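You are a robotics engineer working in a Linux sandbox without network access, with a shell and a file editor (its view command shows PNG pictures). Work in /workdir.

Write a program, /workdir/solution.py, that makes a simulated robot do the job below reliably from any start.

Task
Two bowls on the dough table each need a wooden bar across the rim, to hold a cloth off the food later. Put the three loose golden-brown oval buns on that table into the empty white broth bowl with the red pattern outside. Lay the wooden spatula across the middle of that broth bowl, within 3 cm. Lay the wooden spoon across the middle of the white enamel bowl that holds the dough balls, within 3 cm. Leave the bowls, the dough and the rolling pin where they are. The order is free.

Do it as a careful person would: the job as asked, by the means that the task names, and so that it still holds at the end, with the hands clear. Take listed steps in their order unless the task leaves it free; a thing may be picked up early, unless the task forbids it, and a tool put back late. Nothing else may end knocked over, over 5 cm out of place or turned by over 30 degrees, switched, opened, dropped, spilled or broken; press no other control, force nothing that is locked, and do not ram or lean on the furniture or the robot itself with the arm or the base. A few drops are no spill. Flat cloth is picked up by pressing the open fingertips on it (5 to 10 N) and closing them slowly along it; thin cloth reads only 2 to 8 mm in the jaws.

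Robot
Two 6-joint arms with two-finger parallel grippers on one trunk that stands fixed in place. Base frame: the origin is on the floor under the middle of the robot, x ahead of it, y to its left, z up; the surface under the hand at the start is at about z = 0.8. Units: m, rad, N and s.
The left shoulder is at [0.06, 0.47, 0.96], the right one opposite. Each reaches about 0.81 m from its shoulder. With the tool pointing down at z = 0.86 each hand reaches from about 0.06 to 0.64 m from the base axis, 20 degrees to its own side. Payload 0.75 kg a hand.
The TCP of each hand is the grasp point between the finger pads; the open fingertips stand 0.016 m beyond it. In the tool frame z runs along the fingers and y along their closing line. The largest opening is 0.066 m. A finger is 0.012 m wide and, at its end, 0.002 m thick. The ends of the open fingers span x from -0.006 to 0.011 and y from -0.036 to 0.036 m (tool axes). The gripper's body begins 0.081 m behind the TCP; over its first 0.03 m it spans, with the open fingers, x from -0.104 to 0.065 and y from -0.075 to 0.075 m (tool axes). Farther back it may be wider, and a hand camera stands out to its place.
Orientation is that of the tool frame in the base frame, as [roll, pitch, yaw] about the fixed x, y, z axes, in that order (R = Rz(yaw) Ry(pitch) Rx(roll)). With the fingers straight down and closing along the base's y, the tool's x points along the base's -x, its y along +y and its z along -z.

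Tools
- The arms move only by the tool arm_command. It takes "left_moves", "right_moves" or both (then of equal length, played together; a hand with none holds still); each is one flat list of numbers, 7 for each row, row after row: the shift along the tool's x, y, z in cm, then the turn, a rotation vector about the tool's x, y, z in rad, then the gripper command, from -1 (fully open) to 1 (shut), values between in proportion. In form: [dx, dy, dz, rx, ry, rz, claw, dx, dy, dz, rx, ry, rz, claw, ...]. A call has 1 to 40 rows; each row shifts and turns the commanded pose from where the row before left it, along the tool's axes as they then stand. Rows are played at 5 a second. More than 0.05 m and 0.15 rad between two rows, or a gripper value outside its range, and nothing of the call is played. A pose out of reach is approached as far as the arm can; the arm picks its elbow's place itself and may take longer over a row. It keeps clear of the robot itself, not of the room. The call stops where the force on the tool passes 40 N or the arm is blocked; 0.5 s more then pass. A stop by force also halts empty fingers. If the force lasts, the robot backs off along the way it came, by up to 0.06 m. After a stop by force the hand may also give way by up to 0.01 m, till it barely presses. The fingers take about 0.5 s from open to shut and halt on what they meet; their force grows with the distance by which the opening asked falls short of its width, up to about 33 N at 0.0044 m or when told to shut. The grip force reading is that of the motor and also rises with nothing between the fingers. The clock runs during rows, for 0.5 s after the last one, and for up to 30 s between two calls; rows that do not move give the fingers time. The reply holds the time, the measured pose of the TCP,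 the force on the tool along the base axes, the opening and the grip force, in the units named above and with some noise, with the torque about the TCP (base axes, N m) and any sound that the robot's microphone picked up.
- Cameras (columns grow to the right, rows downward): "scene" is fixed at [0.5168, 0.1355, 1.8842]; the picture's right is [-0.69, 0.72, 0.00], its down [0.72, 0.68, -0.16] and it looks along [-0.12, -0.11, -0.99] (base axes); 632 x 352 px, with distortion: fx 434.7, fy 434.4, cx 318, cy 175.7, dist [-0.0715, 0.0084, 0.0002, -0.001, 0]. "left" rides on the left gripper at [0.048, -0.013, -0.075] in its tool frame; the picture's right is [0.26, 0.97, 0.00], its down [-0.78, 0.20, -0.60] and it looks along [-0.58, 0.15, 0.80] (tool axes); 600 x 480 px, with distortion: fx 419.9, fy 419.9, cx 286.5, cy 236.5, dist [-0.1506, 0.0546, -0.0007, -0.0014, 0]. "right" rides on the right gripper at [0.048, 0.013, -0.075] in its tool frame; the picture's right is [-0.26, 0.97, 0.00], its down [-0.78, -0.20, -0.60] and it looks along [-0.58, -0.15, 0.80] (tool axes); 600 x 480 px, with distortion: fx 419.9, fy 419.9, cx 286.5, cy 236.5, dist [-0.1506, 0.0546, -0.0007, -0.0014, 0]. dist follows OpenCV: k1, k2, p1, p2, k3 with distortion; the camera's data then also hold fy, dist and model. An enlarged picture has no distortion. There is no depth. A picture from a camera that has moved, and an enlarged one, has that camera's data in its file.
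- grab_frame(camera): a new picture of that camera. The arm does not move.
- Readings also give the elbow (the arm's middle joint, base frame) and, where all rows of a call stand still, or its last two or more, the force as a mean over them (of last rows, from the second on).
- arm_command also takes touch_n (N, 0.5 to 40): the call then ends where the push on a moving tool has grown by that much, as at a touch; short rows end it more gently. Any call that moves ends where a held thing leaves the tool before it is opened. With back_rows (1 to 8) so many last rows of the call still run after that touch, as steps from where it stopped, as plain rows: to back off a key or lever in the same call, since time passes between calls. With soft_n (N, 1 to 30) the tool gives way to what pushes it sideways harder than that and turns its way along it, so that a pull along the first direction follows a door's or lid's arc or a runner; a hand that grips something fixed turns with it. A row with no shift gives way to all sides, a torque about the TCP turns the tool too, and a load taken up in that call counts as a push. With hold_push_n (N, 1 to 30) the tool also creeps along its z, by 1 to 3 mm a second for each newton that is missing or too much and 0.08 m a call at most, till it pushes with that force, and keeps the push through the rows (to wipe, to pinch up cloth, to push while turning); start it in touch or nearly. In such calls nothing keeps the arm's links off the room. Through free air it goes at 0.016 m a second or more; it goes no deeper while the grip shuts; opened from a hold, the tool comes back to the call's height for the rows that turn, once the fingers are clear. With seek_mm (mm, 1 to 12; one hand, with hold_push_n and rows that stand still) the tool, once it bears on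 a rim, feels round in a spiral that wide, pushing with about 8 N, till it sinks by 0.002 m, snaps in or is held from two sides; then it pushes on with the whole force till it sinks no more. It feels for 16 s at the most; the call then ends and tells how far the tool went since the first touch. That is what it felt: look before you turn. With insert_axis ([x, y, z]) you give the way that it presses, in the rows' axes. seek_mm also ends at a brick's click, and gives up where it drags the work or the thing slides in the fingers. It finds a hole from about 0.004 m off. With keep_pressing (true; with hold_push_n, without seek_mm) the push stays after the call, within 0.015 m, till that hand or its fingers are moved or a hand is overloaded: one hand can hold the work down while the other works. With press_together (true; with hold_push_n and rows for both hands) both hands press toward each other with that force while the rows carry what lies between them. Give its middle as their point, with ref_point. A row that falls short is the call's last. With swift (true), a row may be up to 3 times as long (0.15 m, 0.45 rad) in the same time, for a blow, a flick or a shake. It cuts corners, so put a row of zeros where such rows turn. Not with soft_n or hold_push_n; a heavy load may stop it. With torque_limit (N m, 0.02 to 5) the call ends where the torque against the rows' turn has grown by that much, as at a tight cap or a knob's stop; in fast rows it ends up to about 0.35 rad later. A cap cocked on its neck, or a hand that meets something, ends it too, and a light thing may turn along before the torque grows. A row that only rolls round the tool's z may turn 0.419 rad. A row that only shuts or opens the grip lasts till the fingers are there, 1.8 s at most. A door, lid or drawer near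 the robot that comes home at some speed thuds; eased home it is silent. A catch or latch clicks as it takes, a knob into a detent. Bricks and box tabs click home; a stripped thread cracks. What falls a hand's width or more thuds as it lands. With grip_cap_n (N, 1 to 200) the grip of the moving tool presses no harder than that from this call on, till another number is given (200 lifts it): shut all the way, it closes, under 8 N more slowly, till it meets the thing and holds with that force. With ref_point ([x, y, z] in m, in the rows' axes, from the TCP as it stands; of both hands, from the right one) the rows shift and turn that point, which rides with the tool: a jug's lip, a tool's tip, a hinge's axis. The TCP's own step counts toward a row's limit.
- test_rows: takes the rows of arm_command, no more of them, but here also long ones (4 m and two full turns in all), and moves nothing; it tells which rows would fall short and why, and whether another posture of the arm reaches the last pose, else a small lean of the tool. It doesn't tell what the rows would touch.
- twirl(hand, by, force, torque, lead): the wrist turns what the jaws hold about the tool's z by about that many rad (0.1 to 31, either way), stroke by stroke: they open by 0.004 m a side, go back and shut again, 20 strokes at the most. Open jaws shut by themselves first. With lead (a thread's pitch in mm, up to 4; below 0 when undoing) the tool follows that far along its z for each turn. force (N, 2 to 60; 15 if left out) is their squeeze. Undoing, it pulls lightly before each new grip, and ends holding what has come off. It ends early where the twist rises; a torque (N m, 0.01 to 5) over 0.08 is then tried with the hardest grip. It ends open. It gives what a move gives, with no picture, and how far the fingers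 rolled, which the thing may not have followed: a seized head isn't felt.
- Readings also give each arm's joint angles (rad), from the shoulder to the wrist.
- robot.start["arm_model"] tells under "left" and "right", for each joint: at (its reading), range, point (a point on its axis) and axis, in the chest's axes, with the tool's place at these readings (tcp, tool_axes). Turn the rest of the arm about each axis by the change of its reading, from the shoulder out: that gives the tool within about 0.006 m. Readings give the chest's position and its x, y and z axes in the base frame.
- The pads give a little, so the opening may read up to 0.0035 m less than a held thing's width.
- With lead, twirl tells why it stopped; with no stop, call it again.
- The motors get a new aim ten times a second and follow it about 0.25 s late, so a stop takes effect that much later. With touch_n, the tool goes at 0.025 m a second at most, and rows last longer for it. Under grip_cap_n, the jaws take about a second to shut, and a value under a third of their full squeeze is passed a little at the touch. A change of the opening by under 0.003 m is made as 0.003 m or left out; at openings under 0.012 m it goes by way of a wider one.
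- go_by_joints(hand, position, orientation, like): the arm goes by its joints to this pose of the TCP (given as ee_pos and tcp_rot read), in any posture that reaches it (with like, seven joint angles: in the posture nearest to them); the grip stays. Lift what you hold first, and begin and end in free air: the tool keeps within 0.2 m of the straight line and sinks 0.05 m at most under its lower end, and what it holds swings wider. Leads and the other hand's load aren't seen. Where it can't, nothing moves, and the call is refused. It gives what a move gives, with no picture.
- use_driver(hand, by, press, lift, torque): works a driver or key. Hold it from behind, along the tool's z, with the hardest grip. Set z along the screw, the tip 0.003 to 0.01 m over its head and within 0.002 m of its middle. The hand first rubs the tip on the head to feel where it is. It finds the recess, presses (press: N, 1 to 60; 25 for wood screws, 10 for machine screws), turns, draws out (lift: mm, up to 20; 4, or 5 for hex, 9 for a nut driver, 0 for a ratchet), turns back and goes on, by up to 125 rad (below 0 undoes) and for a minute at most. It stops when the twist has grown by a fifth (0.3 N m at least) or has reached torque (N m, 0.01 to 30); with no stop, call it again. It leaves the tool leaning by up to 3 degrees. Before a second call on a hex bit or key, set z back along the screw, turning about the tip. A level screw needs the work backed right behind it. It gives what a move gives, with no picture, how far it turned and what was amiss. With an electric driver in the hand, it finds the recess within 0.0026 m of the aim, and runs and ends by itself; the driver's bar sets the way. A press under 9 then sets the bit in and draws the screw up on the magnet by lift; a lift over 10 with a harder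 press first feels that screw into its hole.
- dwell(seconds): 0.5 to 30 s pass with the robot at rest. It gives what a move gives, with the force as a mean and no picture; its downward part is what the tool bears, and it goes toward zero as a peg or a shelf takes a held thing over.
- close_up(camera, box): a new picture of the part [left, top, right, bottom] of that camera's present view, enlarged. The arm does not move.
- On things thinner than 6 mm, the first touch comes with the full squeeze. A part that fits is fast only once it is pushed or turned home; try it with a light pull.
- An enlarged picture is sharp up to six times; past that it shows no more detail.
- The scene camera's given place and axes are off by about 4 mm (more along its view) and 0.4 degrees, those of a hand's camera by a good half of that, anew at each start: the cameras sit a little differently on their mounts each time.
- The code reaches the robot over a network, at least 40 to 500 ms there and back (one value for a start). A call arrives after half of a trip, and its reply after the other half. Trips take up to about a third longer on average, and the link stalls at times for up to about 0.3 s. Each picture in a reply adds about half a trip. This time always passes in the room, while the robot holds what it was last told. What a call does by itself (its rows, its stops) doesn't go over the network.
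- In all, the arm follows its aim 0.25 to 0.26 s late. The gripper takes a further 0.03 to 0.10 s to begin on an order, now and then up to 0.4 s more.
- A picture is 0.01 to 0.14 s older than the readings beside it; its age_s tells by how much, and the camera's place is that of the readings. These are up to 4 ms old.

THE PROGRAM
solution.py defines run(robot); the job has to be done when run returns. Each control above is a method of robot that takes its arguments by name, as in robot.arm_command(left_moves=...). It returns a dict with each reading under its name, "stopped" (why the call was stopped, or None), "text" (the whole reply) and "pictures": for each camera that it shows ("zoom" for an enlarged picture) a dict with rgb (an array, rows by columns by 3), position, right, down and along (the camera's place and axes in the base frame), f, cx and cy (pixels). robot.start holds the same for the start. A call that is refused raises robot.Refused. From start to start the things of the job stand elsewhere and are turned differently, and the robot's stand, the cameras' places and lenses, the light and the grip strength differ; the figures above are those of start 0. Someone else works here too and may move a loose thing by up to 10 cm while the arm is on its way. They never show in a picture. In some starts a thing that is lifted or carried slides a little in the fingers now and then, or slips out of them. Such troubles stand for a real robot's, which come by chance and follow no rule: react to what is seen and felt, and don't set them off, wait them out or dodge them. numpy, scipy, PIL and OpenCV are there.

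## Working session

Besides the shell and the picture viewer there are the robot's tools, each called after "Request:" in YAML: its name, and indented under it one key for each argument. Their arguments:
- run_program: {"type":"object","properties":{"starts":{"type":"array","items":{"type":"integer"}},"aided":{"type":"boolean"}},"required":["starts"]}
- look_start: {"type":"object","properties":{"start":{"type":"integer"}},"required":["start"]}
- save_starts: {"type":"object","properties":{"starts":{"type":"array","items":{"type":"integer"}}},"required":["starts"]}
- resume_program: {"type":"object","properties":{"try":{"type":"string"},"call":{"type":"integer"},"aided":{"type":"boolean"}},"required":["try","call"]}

Start 0 reads:
t: 0.0
left_ee_pos: [0.3153, 0.1623, 1.0593]
left_tcp_rot: [3.133, -0.007, -3.142]
left_contact_force: [-0.9, 0.4, -0.9]
left_ft_torque: [-0.07, 0.01, -0.03]
left_grip_width: 0.0661
left_grip_force: 0.1
left_joint angles: [0.878, 0.145, 0.0, 1.389, 0.0, 1.62, 0.876]
left_elbow: [0.1248, 0.391, 1.248]
right_ee_pos: [0.2767, -0.0877, 1.0585]
right_tcp_rot: [-3.131, -0.006, -3.142]
right_contact_force: [-0.4, -0.1, -0.1]
right_ft_torque: [-0.02, 0.03, 0.02]
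right_grip_width: 0.0661
right_grip_force: 0.2
right_joint angles: [1.056, 0.291, 0.0, 1.187, 0.0, 1.677, 1.054]
right_elbow: [0.131, -0.3449, 1.23]
chest position: [-0.0, 0.0, 0.9598]
chest axes: [[1.0, 0.0004, 0.0], [-0.0004, 1.0, 0.0], [0.0, 0.0, 1.0]]
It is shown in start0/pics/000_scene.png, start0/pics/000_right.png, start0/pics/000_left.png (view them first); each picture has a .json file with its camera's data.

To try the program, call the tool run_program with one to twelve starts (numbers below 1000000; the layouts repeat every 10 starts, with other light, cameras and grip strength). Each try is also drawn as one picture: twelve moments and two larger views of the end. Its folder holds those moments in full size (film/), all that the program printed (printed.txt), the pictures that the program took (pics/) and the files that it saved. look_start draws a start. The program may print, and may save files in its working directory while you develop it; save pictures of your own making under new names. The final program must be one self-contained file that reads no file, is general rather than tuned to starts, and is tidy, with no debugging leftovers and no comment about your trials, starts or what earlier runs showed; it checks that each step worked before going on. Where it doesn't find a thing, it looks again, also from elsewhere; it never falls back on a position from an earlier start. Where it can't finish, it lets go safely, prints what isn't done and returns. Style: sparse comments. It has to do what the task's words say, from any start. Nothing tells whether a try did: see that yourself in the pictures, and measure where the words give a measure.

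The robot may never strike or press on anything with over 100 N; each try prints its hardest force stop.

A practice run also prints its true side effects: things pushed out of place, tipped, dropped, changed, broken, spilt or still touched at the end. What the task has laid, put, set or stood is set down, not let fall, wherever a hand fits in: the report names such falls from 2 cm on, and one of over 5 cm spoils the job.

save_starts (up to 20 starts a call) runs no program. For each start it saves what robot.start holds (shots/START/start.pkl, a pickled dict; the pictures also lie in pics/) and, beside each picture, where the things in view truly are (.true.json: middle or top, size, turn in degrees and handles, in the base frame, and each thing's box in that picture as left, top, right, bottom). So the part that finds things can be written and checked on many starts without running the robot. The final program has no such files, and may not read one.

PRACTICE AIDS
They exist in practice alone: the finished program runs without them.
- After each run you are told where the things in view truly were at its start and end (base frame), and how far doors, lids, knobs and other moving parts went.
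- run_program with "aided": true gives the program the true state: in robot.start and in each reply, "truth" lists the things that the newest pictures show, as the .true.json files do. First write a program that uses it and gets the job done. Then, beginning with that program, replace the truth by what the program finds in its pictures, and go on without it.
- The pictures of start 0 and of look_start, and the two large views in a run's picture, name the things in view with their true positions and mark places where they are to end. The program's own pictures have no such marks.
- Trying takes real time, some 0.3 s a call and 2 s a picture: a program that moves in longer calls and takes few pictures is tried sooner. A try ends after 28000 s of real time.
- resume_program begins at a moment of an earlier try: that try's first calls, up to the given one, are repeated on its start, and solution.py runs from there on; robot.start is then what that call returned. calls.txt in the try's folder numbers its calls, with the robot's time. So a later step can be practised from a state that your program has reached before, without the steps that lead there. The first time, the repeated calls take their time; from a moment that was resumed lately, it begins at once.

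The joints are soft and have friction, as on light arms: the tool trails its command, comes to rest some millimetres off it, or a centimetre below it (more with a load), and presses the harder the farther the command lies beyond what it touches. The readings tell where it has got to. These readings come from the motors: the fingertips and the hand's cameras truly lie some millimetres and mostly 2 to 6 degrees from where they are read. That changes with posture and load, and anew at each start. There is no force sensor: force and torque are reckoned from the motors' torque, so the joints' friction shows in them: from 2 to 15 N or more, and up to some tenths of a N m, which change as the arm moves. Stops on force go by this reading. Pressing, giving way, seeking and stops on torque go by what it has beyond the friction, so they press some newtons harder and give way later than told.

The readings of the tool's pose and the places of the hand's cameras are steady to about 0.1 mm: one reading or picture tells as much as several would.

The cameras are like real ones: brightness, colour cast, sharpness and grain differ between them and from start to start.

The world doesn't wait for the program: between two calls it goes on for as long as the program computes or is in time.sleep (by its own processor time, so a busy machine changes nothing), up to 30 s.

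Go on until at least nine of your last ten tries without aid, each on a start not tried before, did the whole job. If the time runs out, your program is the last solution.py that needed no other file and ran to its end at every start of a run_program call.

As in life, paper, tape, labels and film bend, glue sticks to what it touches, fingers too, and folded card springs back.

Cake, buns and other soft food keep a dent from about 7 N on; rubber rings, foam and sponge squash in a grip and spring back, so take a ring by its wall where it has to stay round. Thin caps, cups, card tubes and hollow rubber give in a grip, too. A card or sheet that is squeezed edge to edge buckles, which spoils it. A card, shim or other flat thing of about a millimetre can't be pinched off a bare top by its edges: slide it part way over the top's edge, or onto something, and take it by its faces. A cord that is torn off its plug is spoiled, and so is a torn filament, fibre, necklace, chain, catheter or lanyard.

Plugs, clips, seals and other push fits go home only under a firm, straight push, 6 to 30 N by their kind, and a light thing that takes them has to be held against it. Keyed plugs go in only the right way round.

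```bash
cd /workdir; ls -laR . | head -50; cat start0/pics/*.json; nproc; free -g; python3 -c "import sys; print(sys.version)"; pip list 2>/dev/null
```

```text
.:
total 16
drwxr-xr-x  4 agent agent 4096 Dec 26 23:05 .
drwxr-xr-x 22 root  root  4096 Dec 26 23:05 ..
drwxr-xr-x  2 agent agent 4096 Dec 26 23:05 pics
drwxr-xr-x  3 agent agent 4096 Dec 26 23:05 start0

./pics:
total 8
drwxr-xr-x 2 agent agent 4096 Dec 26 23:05 .
drwxr-xr-x 4 agent agent 4096 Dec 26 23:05 ..

./start0:
total 12
drwxr-xr-x 3 agent agent 4096 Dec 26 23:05 .
drwxr-xr-x 4 agent agent 4096 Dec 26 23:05 ..
drwxr-xr-x 2 agent agent 4096 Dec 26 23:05 pics

./start0/pics:
total 1152
drwxr-xr-x 2 agent agent   4096 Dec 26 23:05 .
drwxr-xr-x 3 agent agent   4096 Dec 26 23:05 ..
-rw-r--r-- 1 agent agent    277 Jan  1  1970 000_left.json
-rw-r--r-- 1 agent agent 380900 Jan  1  1970 000_left.png
-rw-r--r-- 1 agent agent    279 Jan  1  1970 000_right.json
-rw-r--r-- 1 agent agent 380444 Jan  1  1970 000_right.png
-rw-r--r-- 1 agent agent    275 Jan  1  1970 000_scene.json
-rw-r--r-- 1 agent agent 396953 Jan  1  1970 000_scene.png
{"position": [0.2687, 0.1489, 1.1335], "right": [-0.2562, 0.9666, 0.0097], "down": [0.779, 0.2005, 0.5941], "along": [0.5723, 0.1598, -0.8043], "f": 419.9, "cx": 286.5, "cy": 236.5, "fy": 419.9, "dist": [-0.1506, 0.0546, -0.0007, -0.0014, 0], "model": "radial", "age_s": 0.051}{"position": [0.2305, -0.0755, 1.1341], "right": [0.2553, 0.9668, -0.0121], "down": [0.7781, -0.198, 0.596], "along": [0.5739, -0.1615, -0.8029], "f": 419.9, "cx": 286.5, "cy": 236.5, "fy": 419.9, "dist": [-0.1506, 0.0546, -0.0007, -0.0014, 0], "model": "radial", "age_s": 0.035}{"position": [0.5168, 0.1355, 1.8842], "right": [-0.6892, 0.7246, 0.0], "down": [0.7151, 0.6802, -0.1609], "along": [-0.1166, -0.1109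, -0.987], "f": 434.7, "cx": 318.0, "cy": 175.7, "fy": 434.4, "dist": [-0.0715, 0.0084, 0.0002, -0.001, 0], "model": "radial", "age_s": 0.023}2
               total        used        free      shared  buff/cache   available
Mem:               3           0           3           0           0           3
Swap:              0           0           0
3.13.15 (main, Aug  5 2026, 12:25:43) [GCC 15.3.0]
```

View /workdir/start0/pics/000_scene.png

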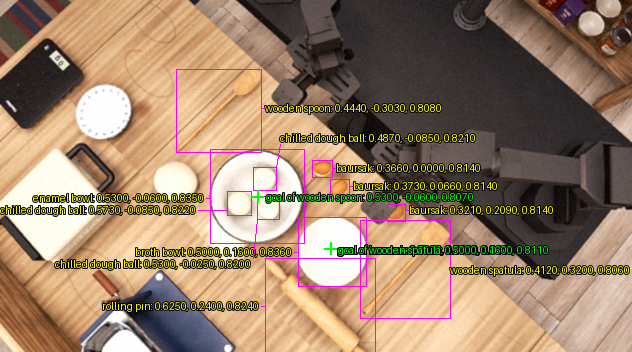

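View /workdir/start0/pics/000_right.png

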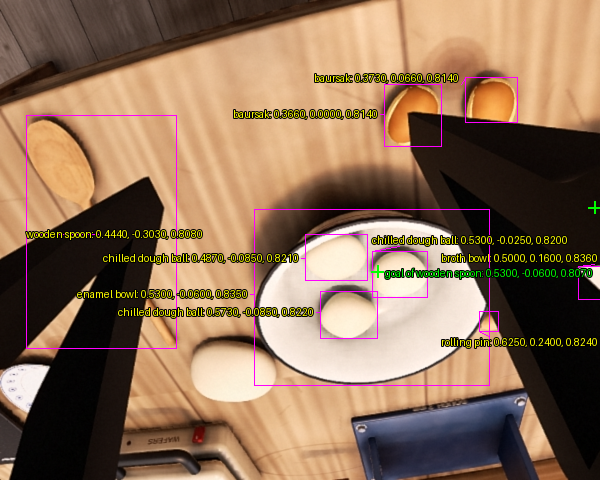

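View /workdir/start0/pics/000_left.png

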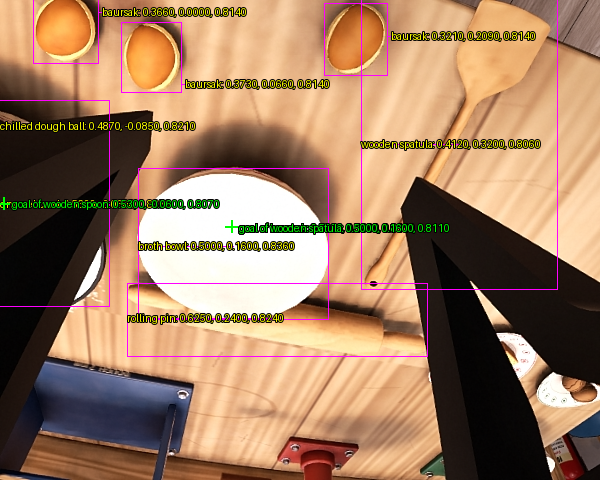

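Request:
save_starts:
  starts: [0,1,2,3,4,5,6,7,8,9,10,11,12,13,14,15,16,17,18,19]

```text
shots/0: start.pkl, pics/000_scene.true.json, pics/000_right.true.json, pics/000_left.true.json
shots/1: start.pkl, pics/000_scene.true.json, pics/000_right.true.json, pics/000_left.true.json
shots/2: start.pkl, pics/000_scene.true.json, pics/000_right.true.json, pics/000_left.true.json
shots/3: start.pkl, pics/000_scene.true.json, pics/000_right.true.json, pics/000_left.true.json
shots/4: start.pkl, pics/000_scene.true.json, pics/000_right.true.json, pics/000_left.true.json
shots/5: start.pkl, pics/000_scene.true.json, pics/000_right.true.json, pics/000_left.true.json
shots/6: start.pkl, pics/000_scene.true.json, pics/000_right.true.json, pics/000_left.true.json
shots/7: start.pkl, pics/000_scene.true.json, pics/000_right.true.json, pics/000_left.true.json
shots/8: start.pkl, pics/000_scene.true.json, pics/000_right.true.json, pics/000_left.true.json
shots/9: start.pkl, pics/000_scene.true.json, pics/000_right.true.json, pics/000_left.true.json
shots/10: start.pkl, pics/000_scene.true.json, pics/000_right.true.json, pics/000_left.true.json
shots/11: start.pkl, pics/000_scene.true.json, pics/000_right.true.json, pics/000_left.true.json
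shots/12: start.pkl, pics/000_scene.true.json, pics/000_right.true.json, pics/000_left.true.json
shots/13: start.pkl, pics/000_scene.true.json, pics/000_right.true.json, pics/000_left.true.json
shots/14: start.pkl, pics/000_scene.true.json, pics/000_right.true.json, pics/000_left.true.json
shots/15: start.pkl, pics/000_scene.true.json, pics/000_right.true.json, pics/000_left.true.json
shots/16: start.pkl, pics/000_scene.true.json, pics/000_right.true.json, pics/000_left.true.json
shots/17: start.pkl, pics/000_scene.true.json, pics/000_right.true.json, pics/000_left.true.json
shots/18: start.pkl, pics/000_scene.true.json, pics/000_right.true.json, pics/000_left.true.json
shots/19: start.pkl, pics/000_scene.true.json, pics/000_right.true.json, pics/000_left.true.json
```

```bash
cd /workdir; ls -R shots/0; cat shots/0/pics/000_scene.true.json; echo; python3 -c "
import pickle, numpy as np
s=pickle.load(open('shots/0/start.pkl','rb'))
for k,v in s.items():
    if k=='pictures':
        for c,p in v.items():
            print(c,{a:(b.shape if hasattr(b,'shape') and a=='rgb' else b) for a,b in p.items()})
    else: print(k,repr(v))
import cv2, scipy; print(cv2.__version__, scipy.__version__, np.__version__)
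"; python3 -c "import matplotlib; print(matplotlib.__version__)"; python3 -c "import sklearn"; python3 -c "import torch"; ls /usr/local/lib/python3.13/site-packages
```

```text
shots/0:
pics
start.pkl

shots/0/pics:
000_left.json
000_left.png
000_left.true.json
000_right.json
000_right.png
000_right.true.json
000_scene.json
000_scene.png
000_scene.true.json
{"time_s": 0.0, "things": [{"name": "baursak", "centre": [0.321, 0.209, 0.814], "size": [0.049, 0.039, 0.029], "yaw": -10.0, "tilt": 0, "foot_top_z": [0.8, 0.829], "box": [387, 204, 405, 221]}, {"name": "broth bowl", "centre": [0.5, 0.16, 0.836], "size": [0.16, 0.152, 0.073], "yaw": 90.0, "tilt": 0, "foot_top_z": [0.8, 0.873], "box": [298, 217, 366, 286]}, {"name": "baursak", "centre": [0.366, 0.0, 0.814], "size": [0.049, 0.039, 0.029], "yaw": -35.0, "tilt": 0, "foot_top_z": [0.8, 0.829], "box": [312, 160, 332, 177]}, {"name": "baursak", "centre": [0.373, 0.066, 0.814], "size": [0.049, 0.039, 0.029], "yaw": 1.0, "tilt": 0, "foot_top_z": [0.8, 0.829], "box": [330, 179, 349, 198]}, {"name": "wooden spoon", "centre": [0.444, -0.303, 0.808], "size": [0.299, 0.048, 0.016], "yaw": -180.0, "tilt": 0, "foot_top_z": [0.8, 0.816], "handles": [[0.504, -0.303, 0.806]], "box": [176, 69, 261, 152]}, {"name": "enamel bowl", "centre": [0.53, -0.06, 0.835], "size": [0.22, 0.22, 0.071], "yaw": 90.0, "tilt": 0, "foot_top_z": [0.8, 0.871], "box": [210, 149, 304, 243]}, {"name": "wooden spatula", "centre": [0.412, 0.32, 0.806], "size": [0.297, 0.057, 0.011], "yaw": -180.0, "tilt": 0, "foot_top_z": [0.8, 0.811], "handles": [[0.473, 0.32, 0.806]], "box": [360, 220, 450, 318]}, {"name": "chilled dough ball", "centre": [0.487, -0.085, 0.821], "size": [0.06, 0.058, 0.034], "yaw": 90.0, "tilt": 0, "foot_top_z": [0.804, 0.838], "box": [253, 167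, 276, 190]}, {"name": "chilled dough ball", "centre": [0.53, -0.025, 0.82], "size": [0.056, 0.055, 0.032], "yaw": 90.0, "tilt": 0, "foot_top_z": [0.804, 0.836], "box": [257, 196, 279, 219]}, {"name": "chilled dough ball", "centre": [0.573, -0.085, 0.822], "size": [0.064, 0.061, 0.036], "yaw": 90.0, "tilt": 1, "foot_top_z": [0.803, 0.841], "box": [227, 191, 251, 215]}, {"name": "rolling pin", "centre": [0.625, 0.24, 0.824], "size": [0.357, 0.047, 0.047], "yaw": -90.0, "tilt": 0, "foot_top_z": [0.8, 0.847], "handles": [[0.625, 0.385, 0.824], [0.625, 0.096, 0.824]], "box": [265, 258, 375, 360]}]}
stopped None
text 't: 0.0\nleft_ee_pos: [0.3153, 0.1623, 1.0593]\nleft_tcp_rot: [3.133, -0.007, -3.142]\nleft_contact_force: [-0.9, 0.4, -0.9]\nleft_ft_torque: [-0.07, 0.01, -0.03]\nleft_grip_width: 0.0661\nleft_grip_force: 0.1\nleft_joint angles: [0.878, 0.145, 0.0, 1.389, 0.0, 1.62, 0.876]\nleft_elbow: [0.1248, 0.391, 1.248]\nright_ee_pos: [0.2767, -0.0877, 1.0585]\nright_tcp_rot: [-3.131, -0.006, -3.142]\nright_contact_force: [-0.4, -0.1, -0.1]\nright_ft_torque: [-0.02, 0.03, 0.02]\nright_grip_width: 0.0661\nright_grip_force: 0.2\nright_joint angles: [1.056, 0.291, 0.0, 1.187, 0.0, 1.677, 1.054]\nright_elbow: [0.131, -0.3449, 1.23]\nchest position: [-0.0, 0.0, 0.9598]\nchest axes: [[1.0, 0.0004, 0.0], [-0.0004, 1.0, 0.0], [0.0, 0.0, 1.0]]'
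t 0.0
left_ee_pos [0.3153, 0.1623, 1.0593]
left_tcp_rot [3.133, -0.007, -3.142]
left_contact_force [-0.9, 0.4, -0.9]
left_ft_torque [-0.07, 0.01, -0.03]
left_grip_width 0.0661
left_grip_force 0.1
left_joint angles [0.878, 0.145, 0.0, 1.389, 0.0, 1.62, 0.876]
left_elbow [0.1248, 0.391, 1.248]
right_ee_pos [0.2767, -0.0877, 1.0585]
right_tcp_rot [-3.131, -0.006, -3.142]
right_contact_force [-0.4, -0.1, -0.1]
right_ft_torque [-0.02, 0.03, 0.02]
right_grip_width 0.0661
right_grip_force 0.2
right_joint angles [1.056, 0.291, 0.0, 1.187, 0.0, 1.677, 1.054]
right_elbow [0.131, -0.3449, 1.23]
chest position [-0.0, 0.0, 0.9598]
chest axes [[1.0, 0.0004, 0.0], [-0.0004, 1.0, 0.0], [0.0, 0.0, 1.0]]
scene {'position': array([0.5168, 0.1355, 1.8842]), 'right': array([-0.6892,  0.7246,  0.    ]), 'down': array([ 0.7151,  0.6802, -0.1609]), 'along': array([-0.1166, -0.1109, -0.987 ]), 'f': 434.7, 'cx': 318.0, 'cy': 175.7, 'fy': 434.4, 'dist': array([-0.0715,  0.0084,  0.0002, -0.001 ,  0.    ]), 'model': 'radial', 'age_s': 0.023, 'rgb': (352, 632, 3)}
right {'position': array([ 0.2305, -0.0755,  1.1341]), 'right': array([ 0.2553,  0.9668, -0.0121]), 'down': array([ 0.7781, -0.198 ,  0.596 ]), 'along': array([ 0.5739, -0.1615, -0.8029]), 'f': 419.9, 'cx': 286.5, 'cy': 236.5, 'fy': 419.9, 'dist': array([-0.1506,  0.0546, -0.0007, -0.0014,  0.    ]), 'model': 'radial', 'age_s': 0.035, 'rgb': (480, 600, 3)}
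left {'position': array([0.2687, 0.1489, 1.1335]), 'right': array([-0.2562,  0.9666,  0.0097]), 'down': array([0.779 , 0.2005, 0.5941]), 'along': array([ 0.5723,  0.1598, -0.8043]), 'f': 419.9, 'cx': 286.5, 'cy': 236.5, 'fy': 419.9, 'dist': array([-0.1506,  0.0546, -0.0007, -0.0014,  0.    ]), 'model': 'radial', 'age_s': 0.051, 'rgb': (480, 600, 3)}
arm_model {'left': {'at': [0.8786, 0.14573, 0.0, 1.38841, 0.0, 1.61914, 0.87703], 'range': [[-3.05433, 3.05433], [-1.81514, 1.22173], [0.0, 0.0], [0.03491, 3.10669], [-3.05433, 3.05433], [-1.8326, 2.19911], [-3.05433, 3.05433]], 'point': [[0.06, 0.47, -0.048], [0.06, 0.47, 0.0], [0.06, 0.47, 0.0], [0.1254, 0.3911, 0.2882], [0.2529, 0.2372, 0.2955], [0.3167, 0.1603, 0.2992], [0.3159, 0.1612, 0.1944]], 'axis': [[0.0, 0.0, -1.0], [0.7699, 0.6382, 0.0], [0.0, 0.0, 0.0], [0.7699, 0.6382, 0.0], [-0.6378, 0.7694, -0.0366], [0.7699, 0.6382, 0.0001], [0.0074, -0.009, 0.9999]], 'slides': [False, False, False, False, False, False, False], 'tcp': [0.3153, 0.1621, 0.0994], 'tool_axes': [[-1.0, 0.0009, 0.0066], [0.001, 1.0, 0.009], [-0.0066, 0.009, -0.9999]]}, 'right': {'at': [1.05523, 0.29095, 0.0, 1.18647, -0.00017, 1.67656, 1.05435], 'range': [[-3.05433, 3.05433], [-1.81514, 1.22173], [0.0, 0.0], [0.03491, 3.10669], [-3.05433, 3.05433], [-1.8326, 2.19911], [-3.05433, 3.05433]], 'point': [[0.06, -0.47, -0.0481], [0.06, -0.47, 0.0], [0.06, -0.47, 0.0], [0.1306, -0.3455, 0.2703], [0.2288, -0.1723, 0.2889], [0.2779, -0.0856, 0.2983], [0.2772, -0.0868, 0.1935]], 'axis': [[0.0, 0.0, 1.0], [-0.87, 0.4931, 0.0], [0.0, 0.0, 0.0], [-0.87, 0.4931, 0.0], [0.491, 0.8662, 0.0932], [-0.87, 0.4931, -0.0003], [-0.0059, -0.011, -0.9999]], 'slides': [False, False, False, False, False, False, False], 'tcp': [0.2768, -0.0878, 0.0985], 'tool_axes': [[-1.0, 0.0001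, 0.0051], [0.0, 0.9999, -0.011], [-0.0051, -0.011, -0.9999]]}}
4.12.0 1.16.1 2.3.5Traceback (most recent call last):
  File "<string>", line 1, in <module>
    import matplotlib; print(matplotlib.__version__)
    ^^^^^^^^^^^^^^^^^
ModuleNotFoundError: No module named 'matplotlib'
Traceback (most recent call last):
  File "<string>", line 1, in <module>
    import sklearn
ModuleNotFoundError: No module named 'sklearn'
Traceback (most recent call last):
  File "<string>", line 1, in <module>
    import torch
ModuleNotFoundError: No module named 'torch'
```

```bash
cd /workdir; mkdir -p w; python3 -c "
import pickle, numpy as np, cv2
for g in range(2):
  ims=[]
  for i in range(g*10,g*10+10):
    s=pickle.load(open(f'shots/{i}/start.pkl','rb'))
    im=s['pictures']['scene']['rgb'].copy()
    cv2.putText(im,str(i),(5,25),0,1,(0,255,0),2)
    ims.append(im)
  M=np.vstack([np.hstack(ims[j:j+2]) for j in range(0,10,2)])
  cv2.imwrite(f'w/m{g}.png',M[:,:,::-1])
"
```

```text
(no output)
```

View /workdir/w/m0.png

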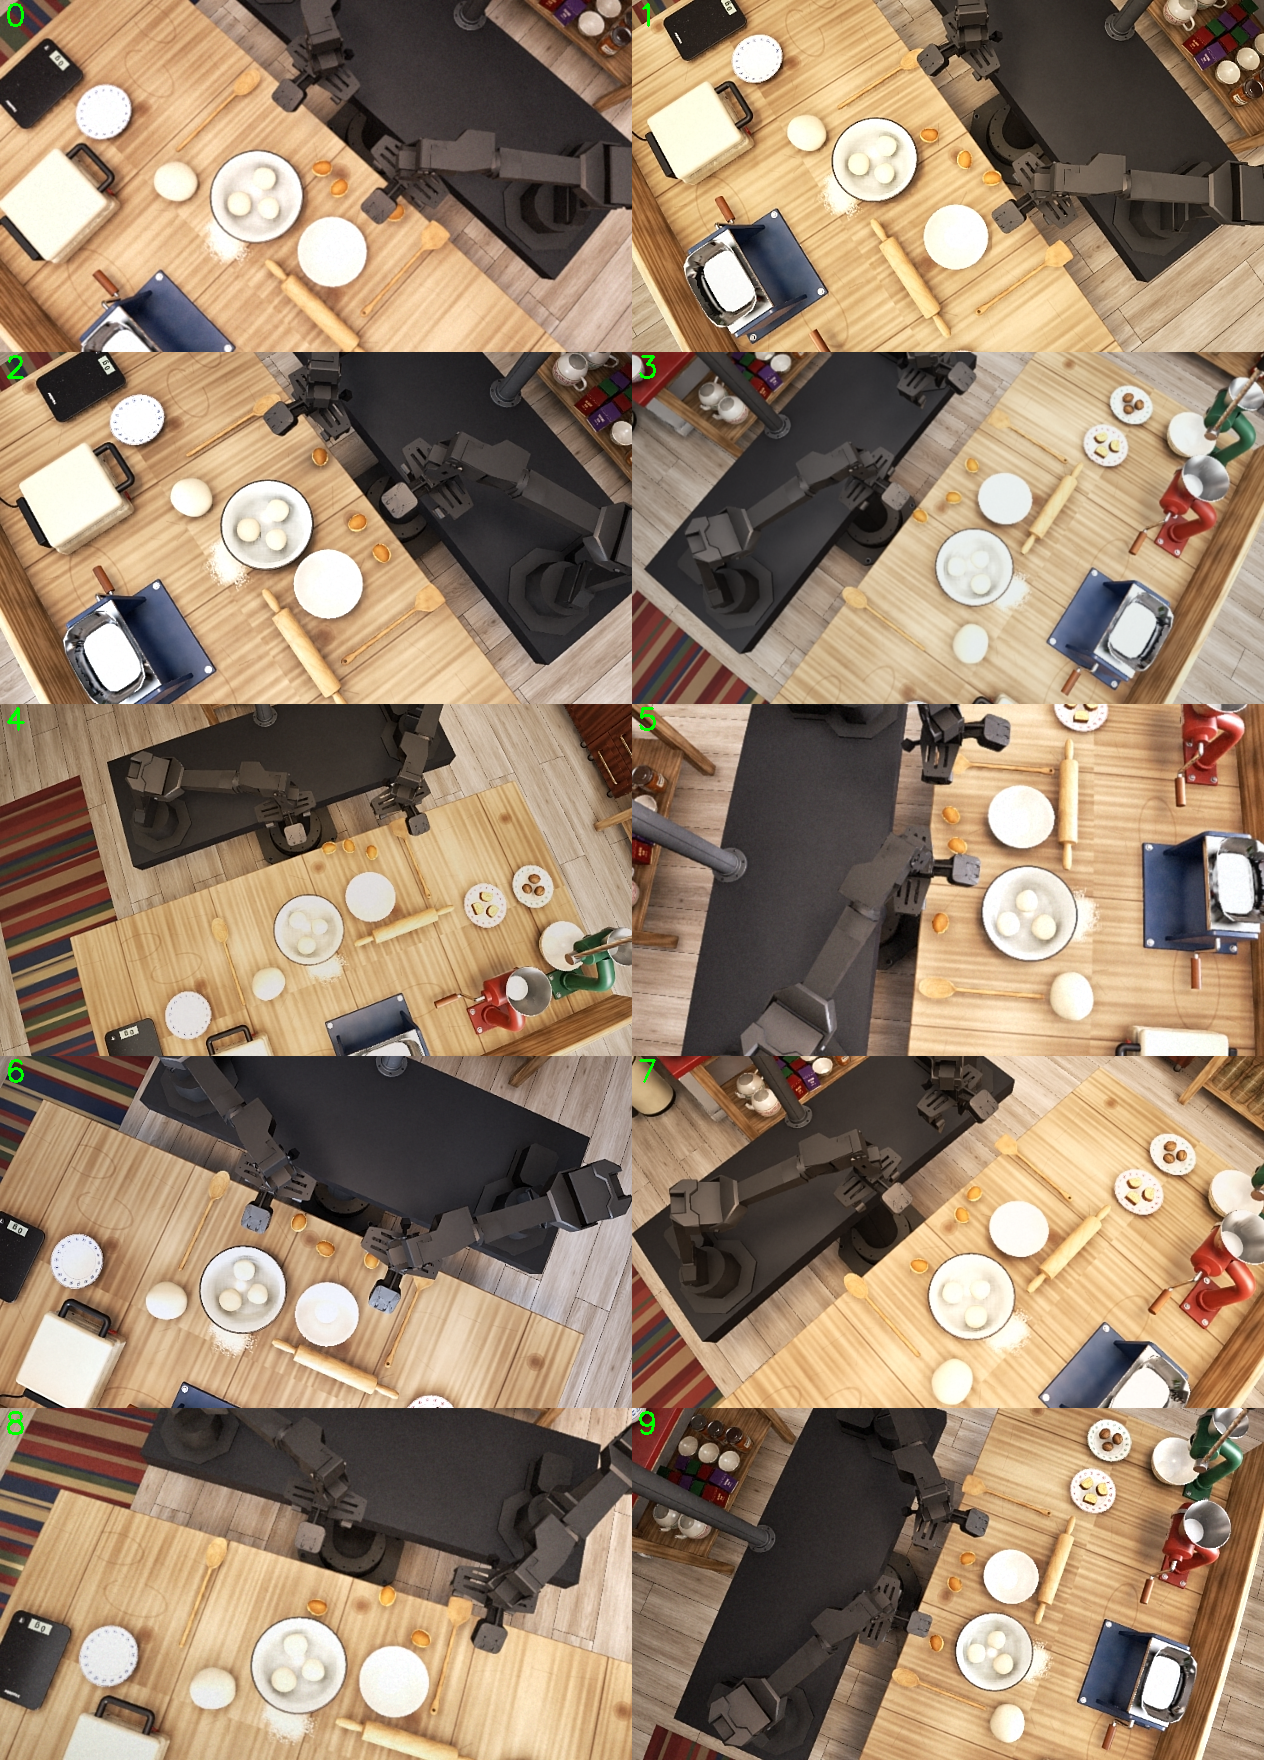

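View /workdir/w/m1.png

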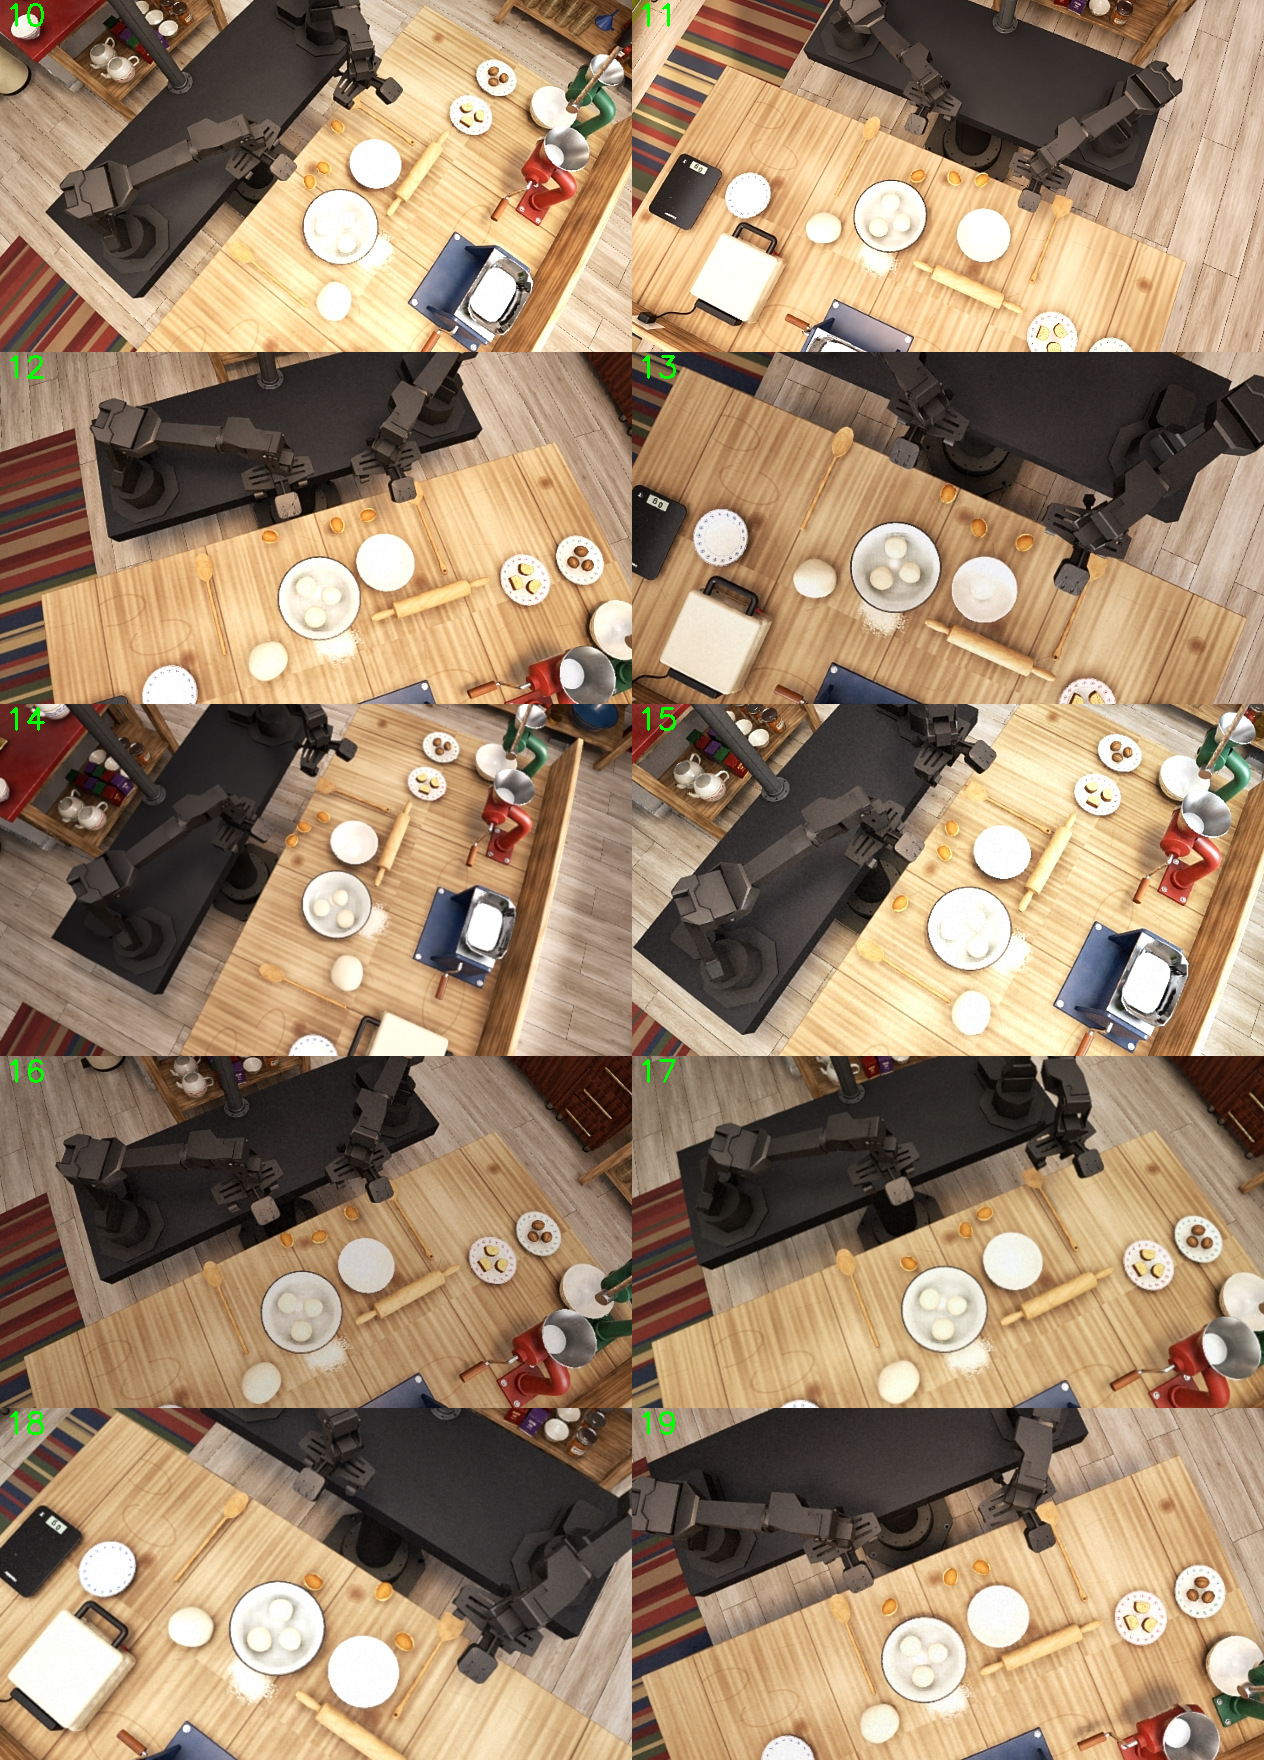

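```bash
cd /workdir; python3 -c "
import pickle, numpy as np, json
for i in range(20):
    s=pickle.load(open(f'shots/{i}/start.pkl','rb'))
    T=json.load(open(f'shots/{i}/pics/000_scene.true.json'))['things']
    p=s['pictures']['scene']
    print(i,'L',s['left_ee_pos'],'R',s['right_ee_pos'],'cam',p['position'],p['along'],p['f'],p['rgb'].shape, s['chest position'], s['pictures']['left']['f'])
    if i<11:
      for t in sorted(T,key=lambda t:t['name']):
        if 'dough' in t['name']: continue
        print('    ',t['name'],t['centre'],t['size'],t['yaw'],t.get('handles',''))
"
```

```text
0 L [0.3153, 0.1623, 1.0593] R [0.2767, -0.0877, 1.0585] cam [0.5168 0.1355 1.8842] [-0.1166 -0.1109 -0.987 ] 434.7 (352, 632, 3) [-0.0, 0.0, 0.9598] 419.9
     baursak [0.321, 0.209, 0.814] [0.049, 0.039, 0.029] -10.0 
     baursak [0.366, 0.0, 0.814] [0.049, 0.039, 0.029] -35.0 
     baursak [0.373, 0.066, 0.814] [0.049, 0.039, 0.029] 1.0 
     broth bowl [0.5, 0.16, 0.836] [0.16, 0.152, 0.073] 90.0 
     enamel bowl [0.53, -0.06, 0.835] [0.22, 0.22, 0.071] 90.0 
     rolling pin [0.625, 0.24, 0.824] [0.357, 0.047, 0.047] -90.0 [[0.625, 0.385, 0.824], [0.625, 0.096, 0.824]]
     wooden spatula [0.412, 0.32, 0.806] [0.297, 0.057, 0.011] -180.0 [[0.473, 0.32, 0.806]]
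     wooden spoon [0.444, -0.303, 0.808] [0.299, 0.048, 0.016] -180.0 [[0.504, -0.303, 0.806]]
1 L [0.3384, 0.2466, 1.0599] R [0.2823, -0.0656, 1.0585] cam [0.5392 0.226  1.8824] [-0.0944 -0.138  -0.9859] 402.1 (352, 632, 3) [0.0, -0.0002, 0.9598] 419.9
     baursak [0.349, 0.148, 0.814] [0.049, 0.039, 0.029] 155.0 
     baursak [0.422, -0.046, 0.814] [0.049, 0.039, 0.029] -31.0 
     baursak [0.381, 0.065, 0.814] [0.049, 0.039, 0.029] -121.0 
     broth bowl [0.519, 0.222, 0.836] [0.16, 0.152, 0.073] 170.0 
     enamel bowl [0.58, -0.06, 0.835] [0.22, 0.22, 0.071] 90.0 
     rolling pin [0.675, 0.24, 0.824] [0.357, 0.047, 0.047] -90.0 [[0.675, 0.385, 0.824], [0.675, 0.096, 0.824]]
     wooden spatula [0.438, 0.415, 0.806] [0.297, 0.057, 0.011] -180.0 [[0.499, 0.415, 0.806]]
     wooden spoon [0.442, -0.259, 0.808] [0.299, 0.048, 0.016] -180.0 [[0.502, -0.259, 0.806]]
2 L [0.2617, 0.1249, 1.0906] R [0.3297, -0.1284, 1.059] cam [0.5766 0.2006 1.8712] [-0.1346 -0.1878 -0.9729] 431.0 (352, 632, 3) [0.0, -0.0, 0.9599] 419.9
     baursak [0.335, 0.154, 0.814] [0.049, 0.039, 0.029] 95.0 
     baursak [0.312, -0.144, 0.814] [0.049, 0.039, 0.029] 69.0 
     baursak [0.338, 0.057, 0.814] [0.049, 0.039, 0.029] 4.0 
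     broth bowl [0.493, 0.142, 0.836] [0.16, 0.152, 0.073] 179.0 
     enamel bowl [0.53, -0.06, 0.835] [0.22, 0.22, 0.071] 90.0 
     wooden spatula [0.422, 0.313, 0.806] [0.297, 0.057, 0.011] -180.0 [[0.483, 0.313, 0.806]]
     wooden spoon [0.45, -0.353, 0.808] [0.299, 0.048, 0.016] 180.0 [[0.509, -0.353, 0.806]]
3 L [0.2748, 0.2235, 1.1565] R [0.2882, -0.0329, 1.058] cam [ 0.5927 -0.1555  1.8731] [-0.1352  0.1934 -0.9718] 355.5 (352, 632, 3) [0.0001, 0.0001, 0.96] 419.9
     baursak [0.389, 0.261, 0.814] [0.049, 0.039, 0.029] 155.0 
     baursak [0.355, 0.03, 0.814] [0.049, 0.039, 0.029] 6.0 
     baursak [0.403, 0.139, 0.814] [0.049, 0.039, 0.029] 35.0 
     broth bowl [0.54, 0.21, 0.836] [0.16, 0.152, 0.073] 7.0 
     enamel bowl [0.58, -0.01, 0.835] [0.22, 0.22, 0.071] 90.0 
     wooden spatula [0.486, 0.455, 0.806] [0.297, 0.057, 0.011] -180.0 [[0.547, 0.455, 0.806]]
     wooden spoon [0.45, -0.283, 0.808] [0.299, 0.048, 0.016] 180.0 [[0.509, -0.283, 0.806]]
4 L [0.354, 0.2236, 1.0596] R [0.2826, -0.0641, 1.0581] cam [ 0.6185 -0.0966  1.9576] [-0.1696  0.062  -0.9836] 343.5 (352, 632, 3) [-0.0, -0.0001, 0.96] 419.9
     baursak [0.405, 0.182, 0.814] [0.049, 0.039, 0.029] -14.0 
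     baursak [0.34, 0.049, 0.814] [0.049, 0.039, 0.029] 90.0 
     baursak [0.357, 0.115, 0.814] [0.049, 0.039, 0.029] -172.0 
     broth bowl [0.55, 0.11, 0.836] [0.16, 0.152, 0.073] 90.0 
     enamel bowl [0.58, -0.11, 0.835] [0.22, 0.22, 0.071] 90.0 
     rolling pin [0.675, 0.19, 0.824] [0.357, 0.047, 0.047] -90.0 [[0.675, 0.335, 0.824], [0.675, 0.046, 0.824]]
     wooden spatula [0.47, 0.311, 0.806] [0.297, 0.057, 0.011] -180.0 [[0.531, 0.311, 0.806]]
     wooden spoon [0.587, -0.39, 0.808] [0.299, 0.048, 0.016] -180.0 [[0.647, -0.39, 0.806]]
5 L [0.3123, 0.1683, 1.1162] R [0.2847, -0.0544, 1.0577] cam [ 0.3586 -0.2078  1.8496] [-0.0178  0.2162 -0.9762] 426.3 (352, 632, 3) [0.0, -0.0001, 0.9599] 419.9
     baursak [0.328, 0.182, 0.814] [0.049, 0.039, 0.029] -44.0 
     baursak [0.325, -0.095, 0.814] [0.049, 0.039, 0.029] -96.0 
     baursak [0.351, 0.102, 0.814] [0.049, 0.039, 0.029] -27.0 
     broth bowl [0.499, 0.172, 0.836] [0.16, 0.152, 0.073] -175.0 
     enamel bowl [0.53, -0.06, 0.835] [0.22, 0.22, 0.071] 90.0 
     rolling pin [0.625, 0.24, 0.824] [0.357, 0.047, 0.047] -90.0 [[0.625, 0.384, 0.824], [0.625, 0.095, 0.824]]
     wooden spatula [0.44, 0.332, 0.806] [0.297, 0.057, 0.011] -180.0 [[0.501, 0.332, 0.806]]
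     wooden spoon [0.438, -0.248, 0.808] [0.299, 0.048, 0.016] 180.0 [[0.497, -0.248, 0.806]]
6 L [0.3116, 0.169, 1.0593] R [0.2734, -0.0966, 1.0588] cam [0.4129 0.0401 1.8857] [-0.0919 -0.0407 -0.9949] 396.8 (352, 632, 3) [-0.0001, -0.0001, 0.96] 419.9
     baursak [0.323, 0.166, 0.814] [0.049, 0.039, 0.029] -169.0 
     baursak [0.311, -0.054, 0.814] [0.049, 0.039, 0.029] 3.0 
     baursak [0.347, 0.04, 0.814] [0.049, 0.039, 0.029] -88.0 
     broth bowl [0.5, 0.11, 0.836] [0.16, 0.152, 0.073] 90.0 
     enamel bowl [0.53, -0.11, 0.835] [0.22, 0.22, 0.071] 90.0 
     rolling pin [0.625, 0.19, 0.824] [0.357, 0.047, 0.047] -90.0 [[0.625, 0.334, 0.824], [0.625, 0.045, 0.824]]
     wooden spatula [0.42, 0.316, 0.806] [0.297, 0.057, 0.011] -180.0 [[0.481, 0.316, 0.806]]
     wooden spoon [0.412, -0.298, 0.808] [0.299, 0.048, 0.016] 180.0 [[0.471, -0.298, 0.806]]
7 L [0.2912, 0.2023, 1.1146] R [0.2882, -0.0349, 1.0572] cam [ 0.6515 -0.1529  1.8063] [-0.2348  0.2267 -0.9452] 367.2 (352, 632, 3) [0.0001, 0.0001, 0.9601] 419.9
     baursak [0.369, 0.216, 0.814] [0.049, 0.039, 0.029] -79.0 
     baursak [0.417, -0.049, 0.814] [0.049, 0.039, 0.029] -139.0 
     baursak [0.392, 0.141, 0.814] [0.049, 0.039, 0.029] 166.0 
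     broth bowl [0.542, 0.209, 0.836] [0.16, 0.152, 0.073] 180.0 
     enamel bowl [0.58, -0.01, 0.835] [0.22, 0.22, 0.071] 90.0 
     wooden spatula [0.435, 0.413, 0.806] [0.297, 0.057, 0.011] -180.0 [[0.496, 0.413, 0.806]]
     wooden spoon [0.445, -0.211, 0.808] [0.299, 0.048, 0.016] 180.0 [[0.504, -0.211, 0.806]]
8 L [0.3574, 0.2879, 1.0599] R [0.2868, -0.0434, 1.0579] cam [0.5991 0.0533 1.8841] [-0.213  -0.0683 -0.9747] 434.7 (352, 632, 3) [0.0001, -0.0001, 0.9599] 419.9
     baursak [0.35, 0.146, 0.814] [0.049, 0.039, 0.029] 5.0 
     baursak [0.43, -0.014, 0.814] [0.049, 0.039, 0.029] -85.0 
     baursak [0.427, 0.255, 0.814] [0.049, 0.039, 0.029] 84.0 
     broth bowl [0.55, 0.21, 0.836] [0.16, 0.152, 0.073] 90.0 
     enamel bowl [0.58, -0.01, 0.835] [0.22, 0.22, 0.071] 90.0 
     rolling pin [0.675, 0.29, 0.824] [0.357, 0.047, 0.047] -90.0 [[0.675, 0.434, 0.824], [0.675, 0.145, 0.824]]
     wooden spatula [0.444, 0.331, 0.806] [0.297, 0.057, 0.011] -180.0 [[0.505, 0.331, 0.806]]
     wooden spoon [0.48, -0.307, 0.808] [0.299, 0.048, 0.016] 180.0 [[0.539, -0.307, 0.806]]
9 L [0.3163, 0.1591, 1.0975] R [0.2828, -0.0634, 1.0576] cam [ 0.4399 -0.0379  1.8855] [-0.0424  0.1089 -0.9931] 353.6 (352, 632, 3) [0.0002, 0.0, 0.9598] 419.9
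     baursak [0.411, 0.176, 0.814] [0.049, 0.039, 0.029] 42.0 
     baursak [0.416, -0.1, 0.814] [0.049, 0.039, 0.029] -54.0 
     baursak [0.403, 0.086, 0.814] [0.049, 0.039, 0.029] 151.0 
     broth bowl [0.55, 0.16, 0.836] [0.16, 0.152, 0.073] 90.0 
     enamel bowl [0.58, -0.06, 0.835] [0.22, 0.22, 0.071] 90.0 
     wooden spatula [0.46, 0.407, 0.806] [0.297, 0.057, 0.011] -180.0 [[0.521, 0.407, 0.806]]
     wooden spoon [0.475, -0.229, 0.808] [0.299, 0.048, 0.016] 180.0 [[0.534, -0.229, 0.806]]
10 L [0.3598, 0.2143, 1.0597] R [0.2781, -0.0834, 1.0588] cam [ 0.5554 -0.205   1.8583] [-0.1608  0.2086 -0.9647] 337.5 (352, 632, 3) [0.0, -0.0, 0.9599] 419.9
     baursak [0.321, 0.209, 0.814] [0.049, 0.039, 0.029] -10.0 
     baursak [0.366, 0.0, 0.814] [0.049, 0.039, 0.029] -35.0 
     baursak [0.373, 0.066, 0.814] [0.049, 0.039, 0.029] 1.0 
     broth bowl [0.5, 0.16, 0.836] [0.16, 0.152, 0.073] 90.0 
     enamel bowl [0.53, -0.06, 0.835] [0.22, 0.22, 0.071] 90.0 
     rolling pin [0.625, 0.24, 0.824] [0.357, 0.047, 0.047] -90.0 [[0.625, 0.385, 0.824], [0.625, 0.096, 0.824]]
     wooden spatula [0.412, 0.32, 0.806] [0.297, 0.057, 0.011] -180.0 [[0.473, 0.32, 0.806]]
     wooden spoon [0.444, -0.303, 0.808] [0.299, 0.048, 0.016] -180.0 [[0.504, -0.303, 0.806]]
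11 L [0.3571, 0.2845, 1.0596] R [0.288, -0.0345, 1.0577] cam [0.7208 0.2054 2.2065] [-0.239  -0.1065 -0.9652] 445.9 (352, 632, 3) [0.0001, -0.0001, 0.9601] 419.9
12 L [0.317, 0.1585, 1.0595] R [0.2784, -0.0792, 1.0588] cam [ 0.6234 -0.0945  1.8824] [-0.2673  0.0837 -0.96  ] 373.1 (352, 632, 3) [-0.0, -0.0001, 0.9601] 419.9
13 L [0.3663, 0.3, 1.1027] R [0.2859, -0.0475, 1.058] cam [0.4964 0.1027 1.9177] [-0.0606 -0.0281 -0.9978] 426.2 (352, 632, 3) [-0.0001, 0.0002, 0.9599] 419.9
14 L [0.3628, 0.209, 1.0589] R [0.2728, -0.0969, 1.059] cam [ 0.6272 -0.3656  1.8992] [-0.1239  0.2761 -0.9531] 329.7 (352, 632, 3) [0.0001, 0.0001, 0.9598] 419.9
15 L [0.3136, 0.1659, 1.1172] R [0.2853, -0.0511, 1.0579] cam [ 0.565  -0.2306  1.8171] [-0.1577  0.2572 -0.9534] 363.1 (352, 632, 3) [-0.0002, -0.0001, 0.9602] 419.9
16 L [0.3266, 0.1382, 1.0588] R [0.2734, -0.0965, 1.0866] cam [ 0.6474 -0.1334  1.8262] [-0.2909  0.1522 -0.9446] 345.5 (352, 632, 3) [-0.0002, 0.0002, 0.9601] 419.9
17 L [0.4064, 0.344, 1.0827] R [0.2893, -0.0186, 1.0567] cam [ 0.7157 -0.0534  1.8091] [-0.3137  0.1394 -0.9392] 361.8 (352, 632, 3) [0.0001, 0.0002, 0.9601] 419.9
18 L [0.3919, 0.3285, 1.0824] R [0.2839, -0.0595, 1.0578] cam [0.6711 0.171  1.8504] [-0.2319 -0.161  -0.9593] 430.3 (352, 632, 3) [-0.0001, 0.0001, 0.96] 419.9
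19 L [0.3354, 0.2496, 1.0599] R [0.2768, -0.0866, 1.0583] cam [0.4905 0.0542 1.8917] [-0.0595  0.0245 -0.9979] 394.3 (352, 632, 3) [-0.0, -0.0001, 0.9599] 419.9
```

```bash
cd /workdir; cat > solution.py <<'EOF'
import numpy as np, pickle, time, os
from scipy.spatial.transform import Rotation as Rot

def pose(r,h):
    return np.array(r[h+'_ee_pos']), Rot.from_euler('xyz', r[h+'_tcp_rot']).as_matrix()
R0=np.diag([-1.,1,-1])
def ori(yaw,tilt):
    return Rot.from_euler('z',yaw,degrees=True).as_matrix()@Rot.from_euler('y',-tilt,degrees=True).as_matrix()@R0
def rows(p,R,p1,R1,claw,step=0.03,n=None):
    rv=Rot.from_matrix(R.T@R1).as_rotvec()
    n=n or int(max(1,np.ceil(np.linalg.norm(p1-p)/step),np.ceil(np.linalg.norm(rv)/0.12)))
    out=[]
    for i in range(n):
        Ri=R@Rot.from_rotvec(rv*i/n).as_matrix()
        out+=list(Ri.T@(p1-p)/n*100)+list(rv/n)+[claw]
    return [float(x) for x in out]
def run(robot):
    log=[]
    def rec(tag,r):
        log.append((tag,r)); print('==',tag,list(r['pictures'].keys()), r['stopped']); return r
    r=rec('start',robot.start)
    print(dir(robot), os.getcwd())
    def go(h,p1,R1,claw=-1,**k):
        nonlocal r
        p,R=pose(r,h)
        t0=time.time()
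        r=rec('go',robot.arm_command(**{h+'_moves':rows(p,R,np.array(p1),R1,claw)},**k))
        p,R=pose(r,h)
        print('err',np.round((p-p1)*1000,1),np.round(Rot.from_matrix(R@R1.T).as_rotvec(degrees=True),2),r['t'],time.time()-t0, r[h+'_contact_force'])
    go('left',[0.2,0.42,1.08],ori(0,0))
    print(r['text']); print(r.keys())
    go('right',[0.2,-0.42,1.08],ori(0,0))
    for i in range(2):
        r=rec('zero',robot.arm_command(right_moves=[0,0,0,0,0,0,-1]*2)); print(pose(r,'right')[0],pose(r,'left')[0],r['t'])
    s=rec('scene',robot.grab_frame(camera='scene')); print(s['text'])
    T={t['name']:t for t in s['truth']} if isinstance(s['truth'],list) else s['truth']
    print(s['truth'])
    try:
        for n in ['wooden spoon','wooden spatula','broth bowl','enamel bowl','baursak']:
            b=T[n]['box']; z=rec('zoom '+n,robot.close_up(camera='scene',box=[max(0,b[0]-8),max(0,b[1]-8),min(632,b[2]+8),min(352,b[3]+8)]))
            print(z['text'],{k:(v if k!='rgb' else v.shape) for k,v in z['pictures']['zoom'].items()})
        z=rec('zoom all',robot.close_up(camera='scene',box=[150,50,470,350]));print({k:(v if k!='rgb' else v.shape) for k,v in z['pictures']['zoom'].items()})
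        c=T['wooden spoon']['centre']
        go('right',[c[0]-0.08,c[1],1.0],ori(0,25))
        go('right',[c[0]-0.08,c[1],0.92],ori(0,25))
        rec('hand',robot.grab_frame(camera='right'))
        go('right',[c[0]-0.05,c[1],0.86],ori(0,25))
        rec('hand',robot.grab_frame(camera='right'))
        c=T['baursak']['centre']
        go('left',[c[0],c[1],1.0],ori(0,0))
        go('left',[c[0],c[1],0.92],ori(0,0))
        rec('hand',robot.grab_frame(camera='left'))
        go('left',[c[0],c[1],0.87],ori(0,0))
        rec('hand',robot.grab_frame(camera='left'))
        print(robot.test_rows(left_moves=[-40,0,0,0,0,0,-1]))
    finally:
        pickle.dump(log,open('log.pkl','wb'))
EOF
```

```text
(no output)
```

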